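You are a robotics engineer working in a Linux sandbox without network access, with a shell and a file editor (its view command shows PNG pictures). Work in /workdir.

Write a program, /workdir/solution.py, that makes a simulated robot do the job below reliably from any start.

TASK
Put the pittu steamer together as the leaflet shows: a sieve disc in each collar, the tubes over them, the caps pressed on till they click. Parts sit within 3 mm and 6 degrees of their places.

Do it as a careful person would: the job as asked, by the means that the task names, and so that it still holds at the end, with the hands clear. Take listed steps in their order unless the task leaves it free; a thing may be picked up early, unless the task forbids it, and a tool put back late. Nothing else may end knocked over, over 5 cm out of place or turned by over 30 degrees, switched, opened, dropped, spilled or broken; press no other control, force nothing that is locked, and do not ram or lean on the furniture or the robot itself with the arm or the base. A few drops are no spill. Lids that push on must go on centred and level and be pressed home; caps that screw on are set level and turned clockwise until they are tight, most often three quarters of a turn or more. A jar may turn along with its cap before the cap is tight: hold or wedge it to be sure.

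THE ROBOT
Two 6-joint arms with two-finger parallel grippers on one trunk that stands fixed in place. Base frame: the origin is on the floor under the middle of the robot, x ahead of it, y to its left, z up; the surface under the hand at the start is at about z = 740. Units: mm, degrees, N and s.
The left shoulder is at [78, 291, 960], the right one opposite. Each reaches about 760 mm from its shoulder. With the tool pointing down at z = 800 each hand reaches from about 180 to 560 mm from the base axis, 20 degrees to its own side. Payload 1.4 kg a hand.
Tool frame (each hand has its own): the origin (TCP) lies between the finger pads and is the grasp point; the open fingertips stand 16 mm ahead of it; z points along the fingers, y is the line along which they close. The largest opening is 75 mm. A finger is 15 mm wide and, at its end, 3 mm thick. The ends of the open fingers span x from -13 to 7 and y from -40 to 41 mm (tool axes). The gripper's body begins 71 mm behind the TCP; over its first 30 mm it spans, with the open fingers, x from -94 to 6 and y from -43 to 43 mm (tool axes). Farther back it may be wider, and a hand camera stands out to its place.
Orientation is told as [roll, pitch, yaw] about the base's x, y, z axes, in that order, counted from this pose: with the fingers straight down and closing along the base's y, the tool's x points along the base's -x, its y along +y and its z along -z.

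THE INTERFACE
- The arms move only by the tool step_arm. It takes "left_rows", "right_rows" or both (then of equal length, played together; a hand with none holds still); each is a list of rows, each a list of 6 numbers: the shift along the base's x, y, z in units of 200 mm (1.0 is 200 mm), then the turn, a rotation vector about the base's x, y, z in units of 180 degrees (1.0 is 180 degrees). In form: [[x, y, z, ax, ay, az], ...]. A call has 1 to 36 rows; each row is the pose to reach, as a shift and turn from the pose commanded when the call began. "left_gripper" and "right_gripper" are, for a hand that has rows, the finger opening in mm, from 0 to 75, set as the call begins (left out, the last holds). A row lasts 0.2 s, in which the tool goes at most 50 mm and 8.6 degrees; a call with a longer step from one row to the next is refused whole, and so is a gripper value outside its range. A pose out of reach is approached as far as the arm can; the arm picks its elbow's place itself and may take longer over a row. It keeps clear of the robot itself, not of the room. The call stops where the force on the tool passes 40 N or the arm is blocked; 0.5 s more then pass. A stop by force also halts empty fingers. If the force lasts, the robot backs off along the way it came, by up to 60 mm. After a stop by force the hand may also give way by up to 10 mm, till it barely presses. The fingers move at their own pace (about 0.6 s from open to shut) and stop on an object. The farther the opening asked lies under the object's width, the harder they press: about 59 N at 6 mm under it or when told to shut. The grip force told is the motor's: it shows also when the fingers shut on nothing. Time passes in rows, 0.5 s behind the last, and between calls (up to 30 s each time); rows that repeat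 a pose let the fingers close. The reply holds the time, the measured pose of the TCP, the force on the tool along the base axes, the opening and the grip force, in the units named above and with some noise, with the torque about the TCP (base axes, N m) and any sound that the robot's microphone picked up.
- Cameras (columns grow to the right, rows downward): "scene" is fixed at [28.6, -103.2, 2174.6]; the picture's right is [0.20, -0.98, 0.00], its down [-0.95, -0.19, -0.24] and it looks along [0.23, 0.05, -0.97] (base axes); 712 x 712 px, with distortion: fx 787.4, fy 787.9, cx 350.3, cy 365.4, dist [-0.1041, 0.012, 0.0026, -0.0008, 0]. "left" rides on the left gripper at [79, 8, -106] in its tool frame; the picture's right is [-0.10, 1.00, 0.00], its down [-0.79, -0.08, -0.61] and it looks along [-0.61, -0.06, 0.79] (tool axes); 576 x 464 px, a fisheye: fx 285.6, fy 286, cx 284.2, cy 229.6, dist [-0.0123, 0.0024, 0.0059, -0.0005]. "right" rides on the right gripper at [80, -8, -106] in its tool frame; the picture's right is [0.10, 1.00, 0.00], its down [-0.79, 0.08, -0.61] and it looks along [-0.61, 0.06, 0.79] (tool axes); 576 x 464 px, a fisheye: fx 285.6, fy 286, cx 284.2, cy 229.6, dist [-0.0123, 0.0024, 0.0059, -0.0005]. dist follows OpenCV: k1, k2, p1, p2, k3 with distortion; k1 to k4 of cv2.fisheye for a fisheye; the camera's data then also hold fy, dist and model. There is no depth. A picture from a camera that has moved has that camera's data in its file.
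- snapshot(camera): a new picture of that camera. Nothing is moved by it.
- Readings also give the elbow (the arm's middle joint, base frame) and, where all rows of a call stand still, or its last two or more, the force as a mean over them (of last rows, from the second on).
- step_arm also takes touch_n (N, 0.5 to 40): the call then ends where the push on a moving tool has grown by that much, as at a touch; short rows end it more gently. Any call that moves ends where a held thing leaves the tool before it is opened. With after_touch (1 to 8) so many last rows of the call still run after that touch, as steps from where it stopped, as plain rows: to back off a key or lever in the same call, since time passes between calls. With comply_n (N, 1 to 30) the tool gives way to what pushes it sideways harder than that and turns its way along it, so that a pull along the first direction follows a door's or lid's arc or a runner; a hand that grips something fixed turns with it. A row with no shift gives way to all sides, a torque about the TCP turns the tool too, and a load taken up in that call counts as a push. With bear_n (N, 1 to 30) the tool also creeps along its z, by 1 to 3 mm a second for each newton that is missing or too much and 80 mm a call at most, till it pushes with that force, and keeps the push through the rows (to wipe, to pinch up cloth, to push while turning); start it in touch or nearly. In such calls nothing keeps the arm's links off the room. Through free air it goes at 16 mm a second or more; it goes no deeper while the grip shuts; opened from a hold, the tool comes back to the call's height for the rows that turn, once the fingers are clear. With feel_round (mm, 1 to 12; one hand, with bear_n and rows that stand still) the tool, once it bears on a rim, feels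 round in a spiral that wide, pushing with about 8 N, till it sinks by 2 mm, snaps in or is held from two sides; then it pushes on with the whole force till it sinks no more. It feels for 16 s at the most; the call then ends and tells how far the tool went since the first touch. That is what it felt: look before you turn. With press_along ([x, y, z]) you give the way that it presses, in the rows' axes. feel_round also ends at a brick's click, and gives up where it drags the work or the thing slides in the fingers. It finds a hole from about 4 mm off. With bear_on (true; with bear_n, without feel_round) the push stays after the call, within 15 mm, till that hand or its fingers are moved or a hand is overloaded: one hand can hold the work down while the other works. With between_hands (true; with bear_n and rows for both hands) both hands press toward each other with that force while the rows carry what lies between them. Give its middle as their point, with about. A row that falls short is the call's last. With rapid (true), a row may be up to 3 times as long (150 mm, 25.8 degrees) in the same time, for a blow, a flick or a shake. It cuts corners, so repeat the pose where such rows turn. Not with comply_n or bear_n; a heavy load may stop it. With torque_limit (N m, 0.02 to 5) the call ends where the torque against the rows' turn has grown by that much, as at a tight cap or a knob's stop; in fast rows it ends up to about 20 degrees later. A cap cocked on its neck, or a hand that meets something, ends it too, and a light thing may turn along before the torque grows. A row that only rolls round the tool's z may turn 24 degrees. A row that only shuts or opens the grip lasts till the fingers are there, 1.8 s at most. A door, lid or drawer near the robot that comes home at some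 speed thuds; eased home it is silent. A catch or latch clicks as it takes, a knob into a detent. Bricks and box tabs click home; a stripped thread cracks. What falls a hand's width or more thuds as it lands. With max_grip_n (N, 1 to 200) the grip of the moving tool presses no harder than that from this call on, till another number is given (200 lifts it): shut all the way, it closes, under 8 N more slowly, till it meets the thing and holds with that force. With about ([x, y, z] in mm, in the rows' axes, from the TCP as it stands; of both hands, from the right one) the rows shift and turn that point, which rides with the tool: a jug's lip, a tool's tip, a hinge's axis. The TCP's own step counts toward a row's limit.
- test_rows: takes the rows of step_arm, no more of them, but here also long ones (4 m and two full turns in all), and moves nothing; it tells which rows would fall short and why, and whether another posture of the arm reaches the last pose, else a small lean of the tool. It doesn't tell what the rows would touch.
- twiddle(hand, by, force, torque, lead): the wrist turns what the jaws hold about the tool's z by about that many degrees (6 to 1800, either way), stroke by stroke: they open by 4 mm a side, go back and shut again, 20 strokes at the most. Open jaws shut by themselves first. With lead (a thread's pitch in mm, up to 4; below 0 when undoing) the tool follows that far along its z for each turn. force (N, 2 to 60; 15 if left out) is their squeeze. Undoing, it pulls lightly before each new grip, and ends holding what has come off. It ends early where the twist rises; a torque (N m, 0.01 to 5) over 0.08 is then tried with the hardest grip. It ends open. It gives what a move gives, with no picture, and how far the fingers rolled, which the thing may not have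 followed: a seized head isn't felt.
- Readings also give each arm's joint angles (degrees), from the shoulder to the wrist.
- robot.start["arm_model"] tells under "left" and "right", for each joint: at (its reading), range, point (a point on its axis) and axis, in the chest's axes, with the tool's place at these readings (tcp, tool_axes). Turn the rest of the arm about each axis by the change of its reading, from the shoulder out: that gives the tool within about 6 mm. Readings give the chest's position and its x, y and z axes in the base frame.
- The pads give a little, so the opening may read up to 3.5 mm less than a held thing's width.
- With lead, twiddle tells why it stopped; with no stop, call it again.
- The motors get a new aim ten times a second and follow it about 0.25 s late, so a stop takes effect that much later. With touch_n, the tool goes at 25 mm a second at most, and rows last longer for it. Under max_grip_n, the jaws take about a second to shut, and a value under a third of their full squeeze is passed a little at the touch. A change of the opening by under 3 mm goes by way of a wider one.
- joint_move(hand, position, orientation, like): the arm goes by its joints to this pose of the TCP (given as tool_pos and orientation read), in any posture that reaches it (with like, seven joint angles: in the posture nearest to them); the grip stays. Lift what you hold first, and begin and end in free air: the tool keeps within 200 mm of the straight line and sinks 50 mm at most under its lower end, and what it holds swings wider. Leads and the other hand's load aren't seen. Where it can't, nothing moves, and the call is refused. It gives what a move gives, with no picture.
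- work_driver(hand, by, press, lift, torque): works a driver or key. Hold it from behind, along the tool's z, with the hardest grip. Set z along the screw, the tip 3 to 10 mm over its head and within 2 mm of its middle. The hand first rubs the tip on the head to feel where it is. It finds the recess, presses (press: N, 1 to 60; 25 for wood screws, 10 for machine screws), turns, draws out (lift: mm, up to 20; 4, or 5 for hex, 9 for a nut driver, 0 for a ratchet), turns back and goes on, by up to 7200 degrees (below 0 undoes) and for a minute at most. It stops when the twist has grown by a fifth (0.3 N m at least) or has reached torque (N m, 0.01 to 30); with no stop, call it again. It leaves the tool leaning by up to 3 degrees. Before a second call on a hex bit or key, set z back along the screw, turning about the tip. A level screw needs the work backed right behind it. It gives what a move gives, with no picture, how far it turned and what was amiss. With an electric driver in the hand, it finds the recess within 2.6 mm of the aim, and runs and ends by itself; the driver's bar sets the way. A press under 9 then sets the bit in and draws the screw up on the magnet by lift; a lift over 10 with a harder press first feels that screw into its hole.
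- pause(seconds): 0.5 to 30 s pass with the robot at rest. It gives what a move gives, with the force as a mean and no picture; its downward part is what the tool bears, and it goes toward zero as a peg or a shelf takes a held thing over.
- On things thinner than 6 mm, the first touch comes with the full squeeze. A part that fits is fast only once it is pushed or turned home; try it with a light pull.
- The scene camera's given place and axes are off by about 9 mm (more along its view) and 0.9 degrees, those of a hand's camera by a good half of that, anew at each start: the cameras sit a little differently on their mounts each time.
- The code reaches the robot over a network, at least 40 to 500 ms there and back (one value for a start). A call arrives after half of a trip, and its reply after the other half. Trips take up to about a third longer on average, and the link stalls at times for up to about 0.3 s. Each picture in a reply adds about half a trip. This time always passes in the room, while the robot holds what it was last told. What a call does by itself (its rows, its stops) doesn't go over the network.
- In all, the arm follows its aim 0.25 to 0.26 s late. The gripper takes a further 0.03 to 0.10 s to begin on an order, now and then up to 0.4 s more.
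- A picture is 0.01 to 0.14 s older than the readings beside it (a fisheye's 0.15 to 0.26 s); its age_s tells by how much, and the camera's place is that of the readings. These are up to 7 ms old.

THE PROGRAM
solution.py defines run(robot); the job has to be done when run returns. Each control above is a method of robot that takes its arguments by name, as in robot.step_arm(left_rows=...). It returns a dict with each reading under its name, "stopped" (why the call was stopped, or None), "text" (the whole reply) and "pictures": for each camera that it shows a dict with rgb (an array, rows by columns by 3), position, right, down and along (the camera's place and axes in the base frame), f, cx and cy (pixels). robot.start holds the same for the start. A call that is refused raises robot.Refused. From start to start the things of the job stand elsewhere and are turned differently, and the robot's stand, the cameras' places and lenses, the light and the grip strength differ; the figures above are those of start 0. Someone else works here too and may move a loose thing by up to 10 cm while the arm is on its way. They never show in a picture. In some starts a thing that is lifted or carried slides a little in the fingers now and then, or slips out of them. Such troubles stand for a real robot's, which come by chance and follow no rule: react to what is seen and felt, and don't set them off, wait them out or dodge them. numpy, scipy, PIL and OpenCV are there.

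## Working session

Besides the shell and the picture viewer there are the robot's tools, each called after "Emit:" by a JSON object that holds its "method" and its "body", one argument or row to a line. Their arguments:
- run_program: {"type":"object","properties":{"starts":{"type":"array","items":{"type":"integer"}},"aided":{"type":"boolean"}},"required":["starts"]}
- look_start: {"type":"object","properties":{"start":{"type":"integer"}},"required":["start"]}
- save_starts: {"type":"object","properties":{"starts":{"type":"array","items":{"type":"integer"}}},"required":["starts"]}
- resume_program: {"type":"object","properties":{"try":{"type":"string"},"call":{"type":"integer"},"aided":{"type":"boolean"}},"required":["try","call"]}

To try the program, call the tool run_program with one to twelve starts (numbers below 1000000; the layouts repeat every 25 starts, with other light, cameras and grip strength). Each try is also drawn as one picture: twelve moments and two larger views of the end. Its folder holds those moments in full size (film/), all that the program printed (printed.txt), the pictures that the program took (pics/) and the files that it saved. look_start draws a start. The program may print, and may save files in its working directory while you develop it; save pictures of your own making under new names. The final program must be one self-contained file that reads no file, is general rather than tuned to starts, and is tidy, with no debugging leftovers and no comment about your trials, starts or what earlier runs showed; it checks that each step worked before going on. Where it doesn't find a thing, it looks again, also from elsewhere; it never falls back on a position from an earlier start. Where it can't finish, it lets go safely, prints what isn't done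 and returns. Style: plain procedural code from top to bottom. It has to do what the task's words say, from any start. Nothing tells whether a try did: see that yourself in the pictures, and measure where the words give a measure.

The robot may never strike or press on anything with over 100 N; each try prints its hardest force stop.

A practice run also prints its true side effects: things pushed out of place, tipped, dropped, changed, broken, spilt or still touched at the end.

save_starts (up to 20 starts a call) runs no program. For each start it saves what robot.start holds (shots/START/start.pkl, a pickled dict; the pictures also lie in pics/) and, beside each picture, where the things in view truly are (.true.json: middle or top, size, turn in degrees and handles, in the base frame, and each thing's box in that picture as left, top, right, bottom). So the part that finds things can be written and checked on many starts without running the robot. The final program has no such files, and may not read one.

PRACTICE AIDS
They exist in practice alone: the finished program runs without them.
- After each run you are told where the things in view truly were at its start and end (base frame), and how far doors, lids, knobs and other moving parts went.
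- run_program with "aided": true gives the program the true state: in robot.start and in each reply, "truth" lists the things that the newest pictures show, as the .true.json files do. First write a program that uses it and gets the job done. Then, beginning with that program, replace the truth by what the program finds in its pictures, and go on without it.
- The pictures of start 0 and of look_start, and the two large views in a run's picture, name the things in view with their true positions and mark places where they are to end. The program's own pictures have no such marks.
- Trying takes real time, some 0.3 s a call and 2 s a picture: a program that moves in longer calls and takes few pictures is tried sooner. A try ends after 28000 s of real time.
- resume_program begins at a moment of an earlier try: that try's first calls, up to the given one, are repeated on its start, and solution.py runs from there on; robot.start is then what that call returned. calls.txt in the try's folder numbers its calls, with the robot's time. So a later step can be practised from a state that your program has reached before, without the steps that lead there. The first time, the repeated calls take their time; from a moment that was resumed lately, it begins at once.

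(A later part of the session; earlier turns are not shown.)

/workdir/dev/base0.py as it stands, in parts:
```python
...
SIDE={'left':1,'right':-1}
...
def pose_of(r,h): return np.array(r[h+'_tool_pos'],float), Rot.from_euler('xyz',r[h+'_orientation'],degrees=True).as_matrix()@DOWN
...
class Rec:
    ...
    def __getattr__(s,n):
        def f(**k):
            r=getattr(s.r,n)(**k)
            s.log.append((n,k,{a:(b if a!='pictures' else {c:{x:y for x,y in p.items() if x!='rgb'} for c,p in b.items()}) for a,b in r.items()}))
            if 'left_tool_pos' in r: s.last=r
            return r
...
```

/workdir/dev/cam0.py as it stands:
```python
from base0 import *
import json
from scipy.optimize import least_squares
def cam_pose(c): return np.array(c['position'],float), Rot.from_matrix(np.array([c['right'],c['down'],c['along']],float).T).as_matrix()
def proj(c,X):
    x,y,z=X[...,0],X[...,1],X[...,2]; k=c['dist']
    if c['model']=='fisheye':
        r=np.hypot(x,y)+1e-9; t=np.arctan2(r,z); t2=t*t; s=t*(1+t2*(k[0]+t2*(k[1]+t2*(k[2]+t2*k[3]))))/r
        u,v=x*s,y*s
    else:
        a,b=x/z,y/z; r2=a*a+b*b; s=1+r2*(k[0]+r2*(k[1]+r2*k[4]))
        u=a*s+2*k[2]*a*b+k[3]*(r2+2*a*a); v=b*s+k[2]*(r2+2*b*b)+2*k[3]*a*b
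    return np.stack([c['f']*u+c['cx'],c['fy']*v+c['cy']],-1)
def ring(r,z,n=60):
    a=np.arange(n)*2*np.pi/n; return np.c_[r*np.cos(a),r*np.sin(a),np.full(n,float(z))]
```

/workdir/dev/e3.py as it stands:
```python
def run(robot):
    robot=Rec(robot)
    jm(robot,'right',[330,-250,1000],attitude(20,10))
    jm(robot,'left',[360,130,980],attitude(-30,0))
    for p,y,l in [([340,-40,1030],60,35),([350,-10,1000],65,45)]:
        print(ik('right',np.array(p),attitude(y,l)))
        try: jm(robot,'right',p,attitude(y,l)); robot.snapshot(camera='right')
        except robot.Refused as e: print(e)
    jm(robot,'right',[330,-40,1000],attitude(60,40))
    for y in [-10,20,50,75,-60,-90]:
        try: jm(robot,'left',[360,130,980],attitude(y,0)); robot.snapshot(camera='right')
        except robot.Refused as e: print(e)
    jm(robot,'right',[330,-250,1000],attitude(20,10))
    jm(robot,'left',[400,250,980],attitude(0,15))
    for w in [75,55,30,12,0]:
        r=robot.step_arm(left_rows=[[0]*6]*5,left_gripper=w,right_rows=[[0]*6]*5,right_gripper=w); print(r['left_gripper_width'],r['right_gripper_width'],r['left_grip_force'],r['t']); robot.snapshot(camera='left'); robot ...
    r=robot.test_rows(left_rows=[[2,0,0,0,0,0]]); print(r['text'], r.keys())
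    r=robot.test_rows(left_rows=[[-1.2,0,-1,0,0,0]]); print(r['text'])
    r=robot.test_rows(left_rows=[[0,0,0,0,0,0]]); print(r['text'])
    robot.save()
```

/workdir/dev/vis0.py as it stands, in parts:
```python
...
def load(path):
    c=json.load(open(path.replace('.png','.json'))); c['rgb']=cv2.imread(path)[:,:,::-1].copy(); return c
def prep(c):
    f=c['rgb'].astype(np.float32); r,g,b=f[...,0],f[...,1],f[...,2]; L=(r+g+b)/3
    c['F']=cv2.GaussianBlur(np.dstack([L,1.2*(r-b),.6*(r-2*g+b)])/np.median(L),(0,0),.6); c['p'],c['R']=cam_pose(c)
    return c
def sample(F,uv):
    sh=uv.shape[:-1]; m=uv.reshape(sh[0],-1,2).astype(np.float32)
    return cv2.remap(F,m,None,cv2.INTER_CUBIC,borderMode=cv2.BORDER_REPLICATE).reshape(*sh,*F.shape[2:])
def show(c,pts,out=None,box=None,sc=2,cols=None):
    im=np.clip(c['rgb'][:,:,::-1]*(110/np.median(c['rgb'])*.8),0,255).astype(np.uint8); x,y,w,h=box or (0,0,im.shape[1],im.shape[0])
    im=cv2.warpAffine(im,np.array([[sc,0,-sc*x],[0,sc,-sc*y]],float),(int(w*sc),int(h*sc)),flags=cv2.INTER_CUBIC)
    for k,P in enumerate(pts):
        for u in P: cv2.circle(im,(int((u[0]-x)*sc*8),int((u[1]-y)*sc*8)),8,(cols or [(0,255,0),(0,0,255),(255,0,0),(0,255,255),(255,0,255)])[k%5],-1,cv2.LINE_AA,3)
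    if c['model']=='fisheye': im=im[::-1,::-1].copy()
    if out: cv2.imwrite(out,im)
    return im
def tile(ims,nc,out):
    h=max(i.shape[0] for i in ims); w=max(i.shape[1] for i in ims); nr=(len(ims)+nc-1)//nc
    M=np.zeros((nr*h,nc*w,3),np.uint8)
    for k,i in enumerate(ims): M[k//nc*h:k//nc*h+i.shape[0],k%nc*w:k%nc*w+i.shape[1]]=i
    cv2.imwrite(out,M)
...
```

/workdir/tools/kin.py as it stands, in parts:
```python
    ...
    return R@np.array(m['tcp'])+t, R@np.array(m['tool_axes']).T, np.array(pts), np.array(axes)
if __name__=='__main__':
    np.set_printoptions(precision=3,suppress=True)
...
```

View /workdir/view/a.png

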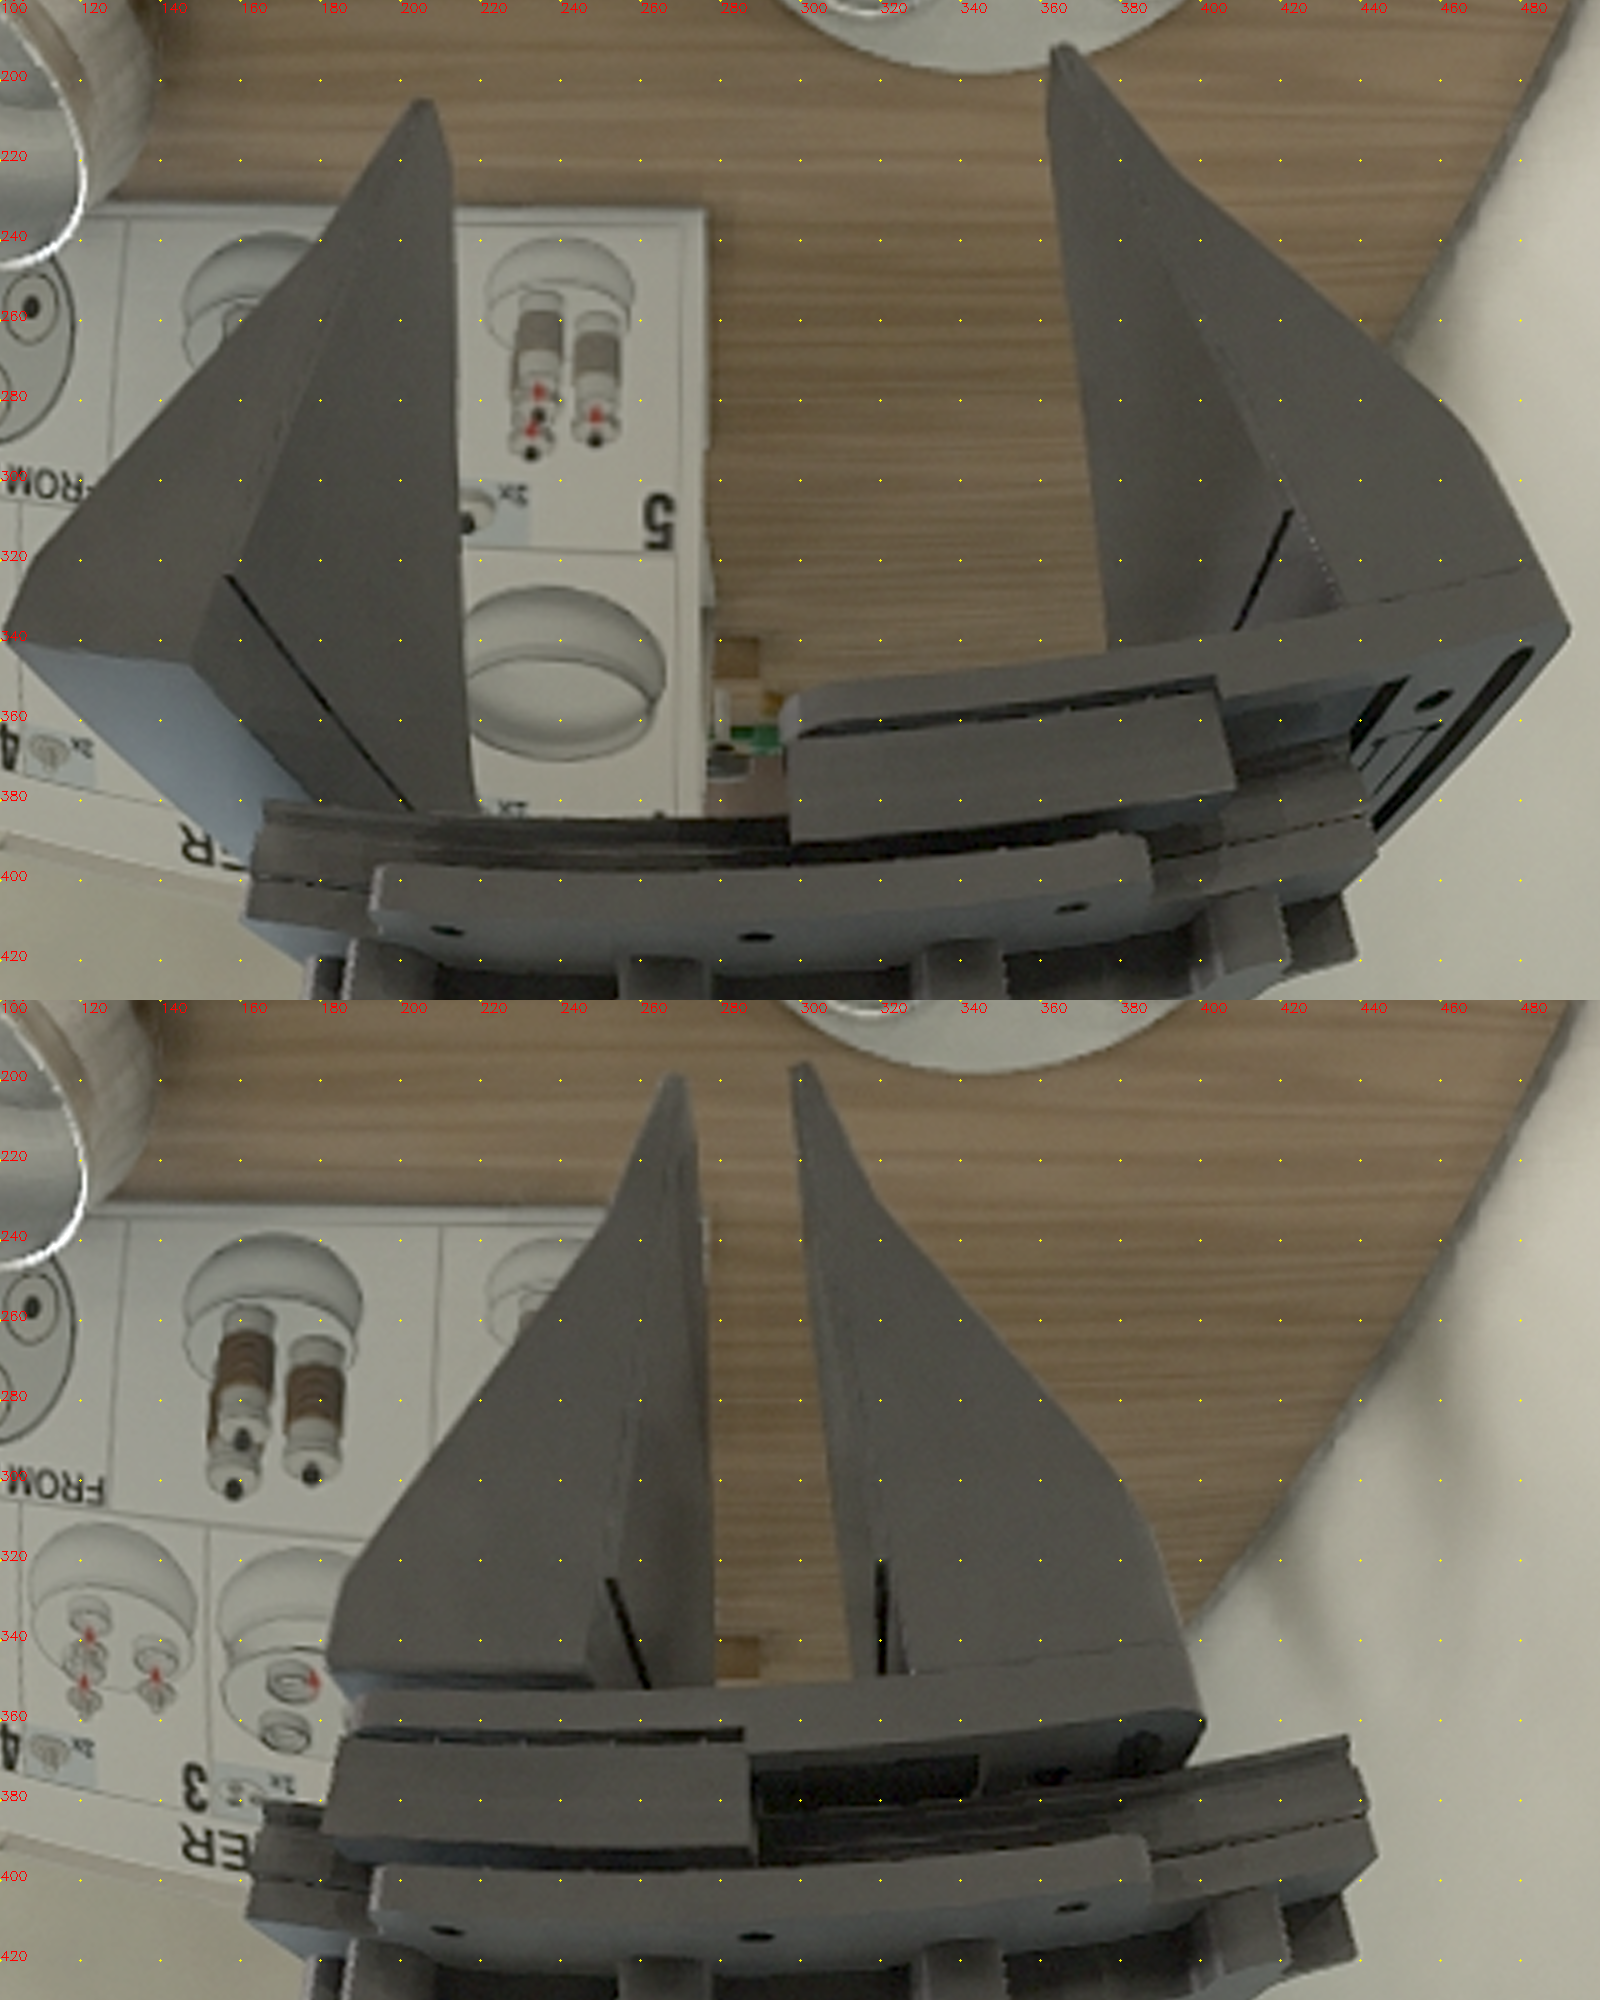

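```bash
cd /workdir/dev; cat > fing.py <<'E'
from vis0 import *
np.set_printoptions(precision=2,suppress=True,linewidth=200)
L=pickle.load(open('../runs/007_start3/log.pkl','rb'))
MOUNT={}
for h in SIDE:
    ps=[];Rs=[]
    for s in range(40):
        S=pickle.load(open(f'../shots/{s}/start.pkl','rb')); p,R=pose_of(S,h); cp,cR=cam_pose(S['pictures'][h]); ps.append(R.T@(cp-p)); Rs.append(R.T@cR)
    MOUNT[h]=(np.mean(ps,0),Rot.from_matrix(Rs).mean().as_matrix())
def lines(G,w):
    out=[]
    for sg in (1,-1):
        for A,B,n in [(G[0],G[1],8),(G[1],G[2],16),(G[3],G[4],3),(G[4],G[5],16),(G[3],G[0],1)]:
            t=((np.arange(n)+1)/(n+1))[:,None]; P=A+(B-A)*t; T=np.tile((B-A)/np.linalg.norm(B-A),(n,1))
            out.append(np.c_[(P+[0,w/2,0])*[1,sg,1],T*[1,sg,1]])
    o=np.vstack(out); return o[:,:3],o[:,3:]
def pr(c,m,P):
    p,R=MOUNT[c['h']]; return proj(c,(P-p-m[:3])@(Rot.from_rotvec(m[3:],degrees=True).as_matrix()@R))
def meas(c,m,G,wd):
    P,T=lines(G,c['w']); u=pr(c,m,P); t=pr(c,m,P+T*.5)-u; t/=np.linalg.norm(t,axis=1)[:,None]; n=t[:,::-1]*[1,-1]
    o=np.arange(-wd-1,wd+1.01,.25); pf=sum(sample(c['F'],u[:,None]+n[:,None]*o[None,:,None]+t[:,None]*k) for k in (-.7,0,.7))
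    g=np.linalg.norm(pf[:,4:]-pf[:,:-4],axis=2); o=o[2:-2]; k=g[:,1:-1].argmax(1)+1; i=np.arange(len(u))
    a,b,d=g[i,k-1],g[i,k],g[i,k+1]; off=o[k]+.25*np.clip(.5*(a-d)/np.minimum(a-2*b+d,-1e-6),-1,1)
    return u+n*off[:,None],n,np.clip(b/.4,0,1)
if __name__=='__main__':
    print(MOUNT)
    c=load('../runs/007_start3/pics/042_left.png'); p,R=MOUNT['left']
    for nm,sg,a,b in [('ti',1,(362.3,192),(297.5,196.5)),('to',1,(367.5,190.7),(302,195.5)),('k1',1,(395,224),(319,229)),('k2',1,(466,286),(380,301)),('base',1,(492.5,337),(401.5,361)),('ti',-1,(208.3,205),(270.7,198.5)),('to',-1,(203,205.3),(266.3,198.7)),('k1',-1,(180,238),(252,235)),('k2',-1,(109,319),(186,325)),('base',-1,(101.5,339),(182,345))]:
        f=least_squares(lambda x:np.r_[proj(c,((x+[0,37.55,0])*[1,sg,1]-p)@R)-a,proj(c,((x+[0,6.05,0])*[1,sg,1]-p)@R)-b],[0,0,0]); print(nm,sg,f.x,f.fun)
    G=np.array([[7,2.3,16],[7,5.5,-8],[7,21,-42],[7,0,16],[-5,0,16],[-45,0,-35]],float)
    V=[]
    for s in range(40):
        for h in SIDE:
            c=prep(load(f'../shots/{s}/pics/000_{h}.png')); c['h']=h; c['w']=pickle.load(open(f'../shots/{s}/start.pkl','rb'))[h+'_gripper_width']; c['id']=(s,h); V.append(c)
    for h,fs in [('left',['042','045','048','052']),('right',['043','046','049','053'])]:
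        for f,w in zip(fs,[75,55.05,30.1,12.1]):
            c=prep(load(f'../runs/007_start3/pics/{f}_{h}.png')); c['h']=h; c['w']=w; c['id']=(3,h); V.append(c)
    M={c['id']:np.zeros(6) for c in V}; sig=np.array([3,3,3,.3,.3,.3]); G0=G.copy()
    for it,wd in enumerate([14,10,6,4,3,2,2,1.5,1.5,1.5]):
        for c in V: c['m']=meas(c,M[c['id']],G,wd)
        def res(c,m,G): u,n,w=c['m']; return ((pr(c,m,lines(G,c['w'])[0])-u)*n).sum(1)*w
        # joint Gauss-Newton
        ids=list(M); N=18+6*len(ids); H=np.zeros((N,N)); g=np.zeros(N); rs=[]
        for c in V:
            m=M[c['id']]; r=res(c,m,G); J=np.array([(res(c,m,G+e[:18].reshape(6,3))-r)/.01 if e[:18].any() else (res(c,m+e[18:],G)-r)/.01 for e in np.eye(24)*.01]).T
            w=1/(1+(r/(wd/4))**2)/(wd/4)**2*(5 if c['w']<70 else 1); ix=np.r_[:18,18+6*ids.index(c['id'])+np.arange(6)]
            H[np.ix_(ix,ix)]+=J.T@(J*w[:,None]); g[ix]+=J.T@(w*r); rs.append(np.median(abs(r)))
        pw=np.r_[np.array([1,.3,.3, 1,.3,3, 1,.3,3, .3,30,.3, .3,30,.3, .1,30,3])**2,np.tile(1/sig**2,len(ids))]; x=np.r_[(G-G0).ravel(),np.concatenate([M[i] for i in ids])]
        d=-np.linalg.solve(H+np.diag(pw),g+pw*x); G=G+d[:18].reshape(6,3)
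        for k,i in enumerate(ids): M[i]=M[i]+d[18+6*k:24+6*k]
        print(it,np.median(rs),np.max(rs))
    print(G)
    for h in SIDE: A=np.array([M[i] for i in M if i[1]==h]); print(h,A.mean(0),A.std(0),abs(A).max(0))
    pickle.dump(M,open('mounts.pkl','wb'))
    tile([show(c,[pr(c,M[c['id']],lines(G,c['w'])[0])],box=(110,170,380,200),sc=2.4) for c in [V[0],V[3],V[14],V[81],V[83],V[86]]],2,'../view/a.png')
E
python3 fing.py
```

```text
{'left': (array([  79.48,    7.8 , -107.19]), array([[-0.1 , -0.79, -0.61],
       [ 1.  , -0.08, -0.06],
       [-0.  , -0.61,  0.79]])), 'right': (array([  79.6 ,   -7.78, -107.83]), array([[ 0.1 , -0.79, -0.61],
       [ 1.  ,  0.08,  0.06],
       [-0.  , -0.61,  0.79]]))}
ti 1 [8.82 1.22 9.41] [-0.   -0.05  0.    0.05]
to 1 [10.22  3.37  7.82] [ 0.01  0.13 -0.01 -0.12]
k1 1 [  9.95   8.76 -18.59] [-0.04 -0.49  0.04  0.48]
k2 1 [  9.91  24.26 -55.65] [ 0.17  0.94 -0.11 -0.87]
base 1 [  7.73  26.64 -75.66] [ 0.39  1.32 -0.21 -1.21]
ti -1 [ 8.58 -0.42  9.84] [-0.03 -0.26  0.02  0.26]
to -1 [10.22  1.37  7.32] [-0.02 -0.22  0.02  0.22]
k1 -1 [  9.99   5.94 -18.1 ] [ 0.1   1.27 -0.09 -1.2 ]
k2 -1 [  9.33  23.78 -60.39] [-0.08  0.92  0.02 -0.81]
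base -1 [  9.91  23.06 -68.62] [ 0.11 -0.81 -0.04  0.71]
0 4.638519181404268 12.14154652133583
1 1.3941268995404241 5.892649625428019
2 0.4474688908085229 3.346614529137832
3 0.26395039589262037 2.408067186717175
4 0.20105583313852493 1.3364099264144862
5 0.17564041056296104 0.6887351580277628
6 0.14648781058258242 0.8771688625441403
7 0.14192585274577826 0.645384899655568
8 0.13967978954315652 0.45859786524669294
9 0.13765670921207485 0.45184695720672347
[[  7.08   2.82  14.54]
 [  7.01   7.24 -10.58]
 [  7.1   20.22 -42.  ]
 [  7.68  -0.02  16.52]
 [ -6.66   0.02  16.42]
 [-43.52   0.53 -34.49]]
left [ 0.66 -0.06  1.53 -0.05  0.02  0.15] [3.67 2.78 5.57 0.33 0.23 0.22] [ 7.78  6.14 12.4   0.99  0.56  0.53]
right [-0.68 -0.69  2.67 -0.18  0.03 -0.09] [4.41 2.91 6.08 0.28 0.24 0.18] [ 9.27  7.37 13.76  1.04  0.7   0.42]
```

View /workdir/view/a.png

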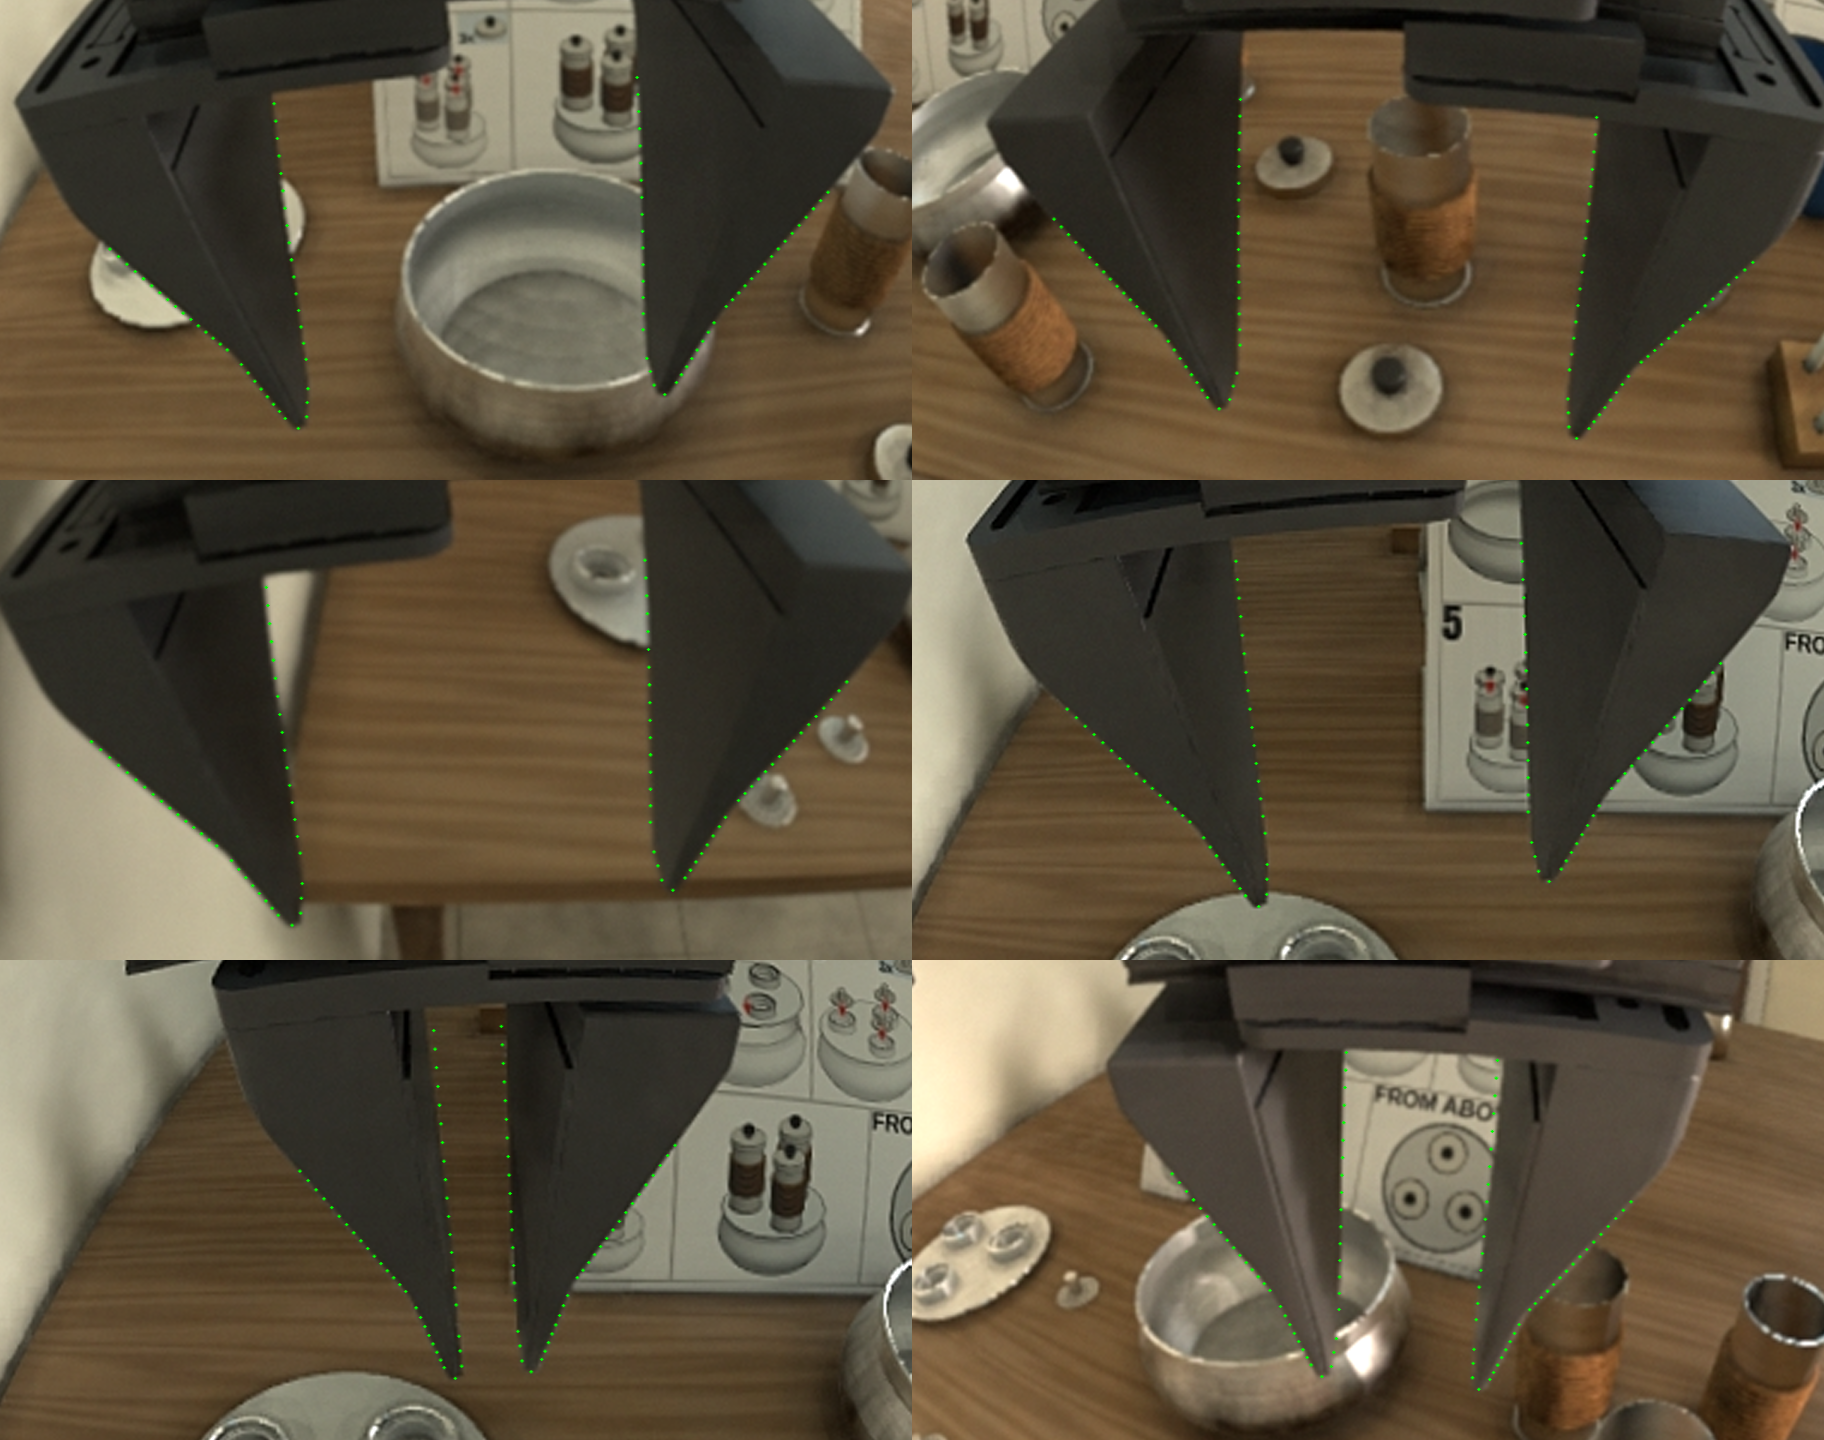

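```bash
cd /workdir; ls; ls dev runs tools; cat dev/base0.py; cat dev/cam0.py; cat dev/vis0.py
```

```text
dev
pics
runs
shots
solution.py
start0
tools
view
dev:
base0.py
cam0.py
e1.py
e2.py
e3.py
e4.py
fing.py
mounts.pkl
vis0.py

runs:
003_start28
004_start0
005_start0
005_start1
006_start3
007_start3
008_start12
008_start17
008_start23
008_start3
008_start4
008_start8

tools:
crop.py
kin.py
mont.py
import numpy as np, cv2, pickle, time
from scipy.spatial.transform import Rotation as Rot
np.set_printoptions(precision=1,suppress=True,linewidth=200)
DOWN=np.diag([-1.,1.,-1.])
SIDE={'left':1,'right':-1}
def rx(d): return Rot.from_euler('x',d,degrees=True).as_matrix()
def ry(d): return Rot.from_euler('y',d,degrees=True).as_matrix()
def rz(d): return Rot.from_euler('z',d,degrees=True).as_matrix()
def attitude(yaw,lean): return rz(yaw)@ry(-lean)@DOWN
def pose_of(r,h): return np.array(r[h+'_tool_pos'],float), Rot.from_euler('xyz',r[h+'_orientation'],degrees=True).as_matrix()@DOWN
FORE=np.hypot(245,60); BEND=np.degrees(np.arctan2(60,245))
def ik(h,p,R):
    s=SIDE[h]; w=p-R@[44,0,166.3]-[60,300*s,960]
    az=np.degrees(np.arctan2(w[1],w[0]))
    pit,a,b=Rot.from_matrix(rz(-az)@R@DOWN).as_euler('YXZ',degrees=True)
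    u=np.hypot(w[0],w[1])-20+74*np.sin(np.radians(pit)); v=w[2]+74*np.cos(np.radians(pit))
    d=np.hypot(u,v)
    if d>264+FORE: return None
    q2=np.degrees(np.arctan2(u,v)-np.arccos((d*d+264**2-FORE**2)/(2*d*264)))
    q4=np.degrees(np.arccos((d*d-264**2-FORE**2)/(2*264*FORE)))+BEND
    return np.array([-s*az,q2,q4,pit+180-q2-q4,90+s*a,s*b])
def fk(h,q):
    s=SIDE[h]; A=rz(-s*q[0]); p=np.array([60,300*s,960.])+A@[20,0,0]
    A=A@ry(q[1]); p=p+A@[0,0,264]; A=A@ry(q[2]-90); p=p+A@[245,0,60]; A=A@ry(q[3]-90); p=p+A@[0,0,-74]
    R=A@rx(s*(q[4]-90))@rz(s*q[5])@DOWN
    return p+R@[44,0,166.3],R
class Rec:
    def __init__(s,robot): s.r=robot; s.start=robot.start; s.Refused=robot.Refused; s.log=[]; s.last=robot.start
    def __getattr__(s,n):
        def f(**k):
            r=getattr(s.r,n)(**k)
            s.log.append((n,k,{a:(b if a!='pictures' else {c:{x:y for x,y in p.items() if x!='rgb'} for c,p in b.items()}) for a,b in r.items()}))
            if 'left_tool_pos' in r: s.last=r
            return r
        return f
    def save(s): pickle.dump(s.log,open('log.pkl','wb'))
def go(robot,h,p,R,step=30,turn=6,hold=1,**k):
    p0,R0=pose_of(robot.last,h); d=np.array(p)-p0; v=Rot.from_matrix(R@R0.T).as_rotvec(degrees=True)
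    n=int(max(1,np.ceil(np.linalg.norm(d)/step),np.ceil(np.linalg.norm(v)/turn)))
    rows=[[*(d*i/n/200),*(v*i/n/180)] for i in list(range(1,n+1))+[n]*hold]
    r=robot.step_arm(**{h+'_rows':[[float(x) for x in w] for w in rows]},**k)
    p1,R1=pose_of(r,h)
    print(h,'t',r['t'],'err',p1-p,Rot.from_matrix(R1@R.T).as_rotvec(degrees=True),'F',r[h+'_ft_force'],'w',r[h+'_gripper_width'],r['stopped'],list(r['pictures']))
    return r
def jm(robot,h,p,R,wait=.7):
    r=robot.joint_move(hand=h,position=[float(x) for x in p],orientation=[float(x) for x in Rot.from_matrix(R@DOWN).as_euler('xyz',degrees=True)])
    if wait: r=robot.pause(seconds=wait)
    return r
from base0 import *
import json
from scipy.optimize import least_squares
def cam_pose(c): return np.array(c['position'],float), Rot.from_matrix(np.array([c['right'],c['down'],c['along']],float).T).as_matrix()
def proj(c,X):
    x,y,z=X[...,0],X[...,1],X[...,2]; k=c['dist']
    if c['model']=='fisheye':
        r=np.hypot(x,y)+1e-9; t=np.arctan2(r,z); t2=t*t; s=t*(1+t2*(k[0]+t2*(k[1]+t2*(k[2]+t2*k[3]))))/r
        u,v=x*s,y*s
    else:
        a,b=x/z,y/z; r2=a*a+b*b; s=1+r2*(k[0]+r2*(k[1]+r2*k[4]))
        u=a*s+2*k[2]*a*b+k[3]*(r2+2*a*a); v=b*s+k[2]*(r2+2*b*b)+2*k[3]*a*b
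    return np.stack([c['f']*u+c['cx'],c['fy']*v+c['cy']],-1)
def ring(r,z,n=60):
    a=np.arange(n)*2*np.pi/n; return np.c_[r*np.cos(a),r*np.sin(a),np.full(n,float(z))]
from cam0 import *
import glob,os
def load(path):
    c=json.load(open(path.replace('.png','.json'))); c['rgb']=cv2.imread(path)[:,:,::-1].copy(); return c
def prep(c):
    f=c['rgb'].astype(np.float32); r,g,b=f[...,0],f[...,1],f[...,2]; L=(r+g+b)/3
    c['F']=cv2.GaussianBlur(np.dstack([L,1.2*(r-b),.6*(r-2*g+b)])/np.median(L),(0,0),.6); c['p'],c['R']=cam_pose(c)
    return c
def sample(F,uv):
    sh=uv.shape[:-1]; m=uv.reshape(sh[0],-1,2).astype(np.float32)
    return cv2.remap(F,m,None,cv2.INTER_CUBIC,borderMode=cv2.BORDER_REPLICATE).reshape(*sh,*F.shape[2:])
def show(c,pts,out=None,box=None,sc=2,cols=None):
    im=np.clip(c['rgb'][:,:,::-1]*(110/np.median(c['rgb'])*.8),0,255).astype(np.uint8); x,y,w,h=box or (0,0,im.shape[1],im.shape[0])
    im=cv2.warpAffine(im,np.array([[sc,0,-sc*x],[0,sc,-sc*y]],float),(int(w*sc),int(h*sc)),flags=cv2.INTER_CUBIC)
    for k,P in enumerate(pts):
        for u in P: cv2.circle(im,(int((u[0]-x)*sc*8),int((u[1]-y)*sc*8)),8,(cols or [(0,255,0),(0,0,255),(255,0,0),(0,255,255),(255,0,255)])[k%5],-1,cv2.LINE_AA,3)
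    if c['model']=='fisheye': im=im[::-1,::-1].copy()
    if out: cv2.imwrite(out,im)
    return im
def tile(ims,nc,out):
    h=max(i.shape[0] for i in ims); w=max(i.shape[1] for i in ims); nr=(len(ims)+nc-1)//nc
    M=np.zeros((nr*h,nc*w,3),np.uint8)
    for k,i in enumerate(ims): M[k//nc*h:k//nc*h+i.shape[0],k%nc*w:k%nc*w+i.shape[1]]=i
    cv2.imwrite(out,M)
def unproj(c,uv):
    a=(uv[...,0]-c['cx'])/c['f']; b=(uv[...,1]-c['cy'])/c['fy']; d=np.hypot(a,b)+1e-9; t=d.copy(); k=c['dist']
    for _ in range(5): t2=t*t; t=d/(1+t2*(k[0]+t2*(k[1]+t2*(k[2]+t2*k[3]))))
    return np.stack([np.sin(t)*a/d,np.sin(t)*b/d,np.cos(t)],-1)
```

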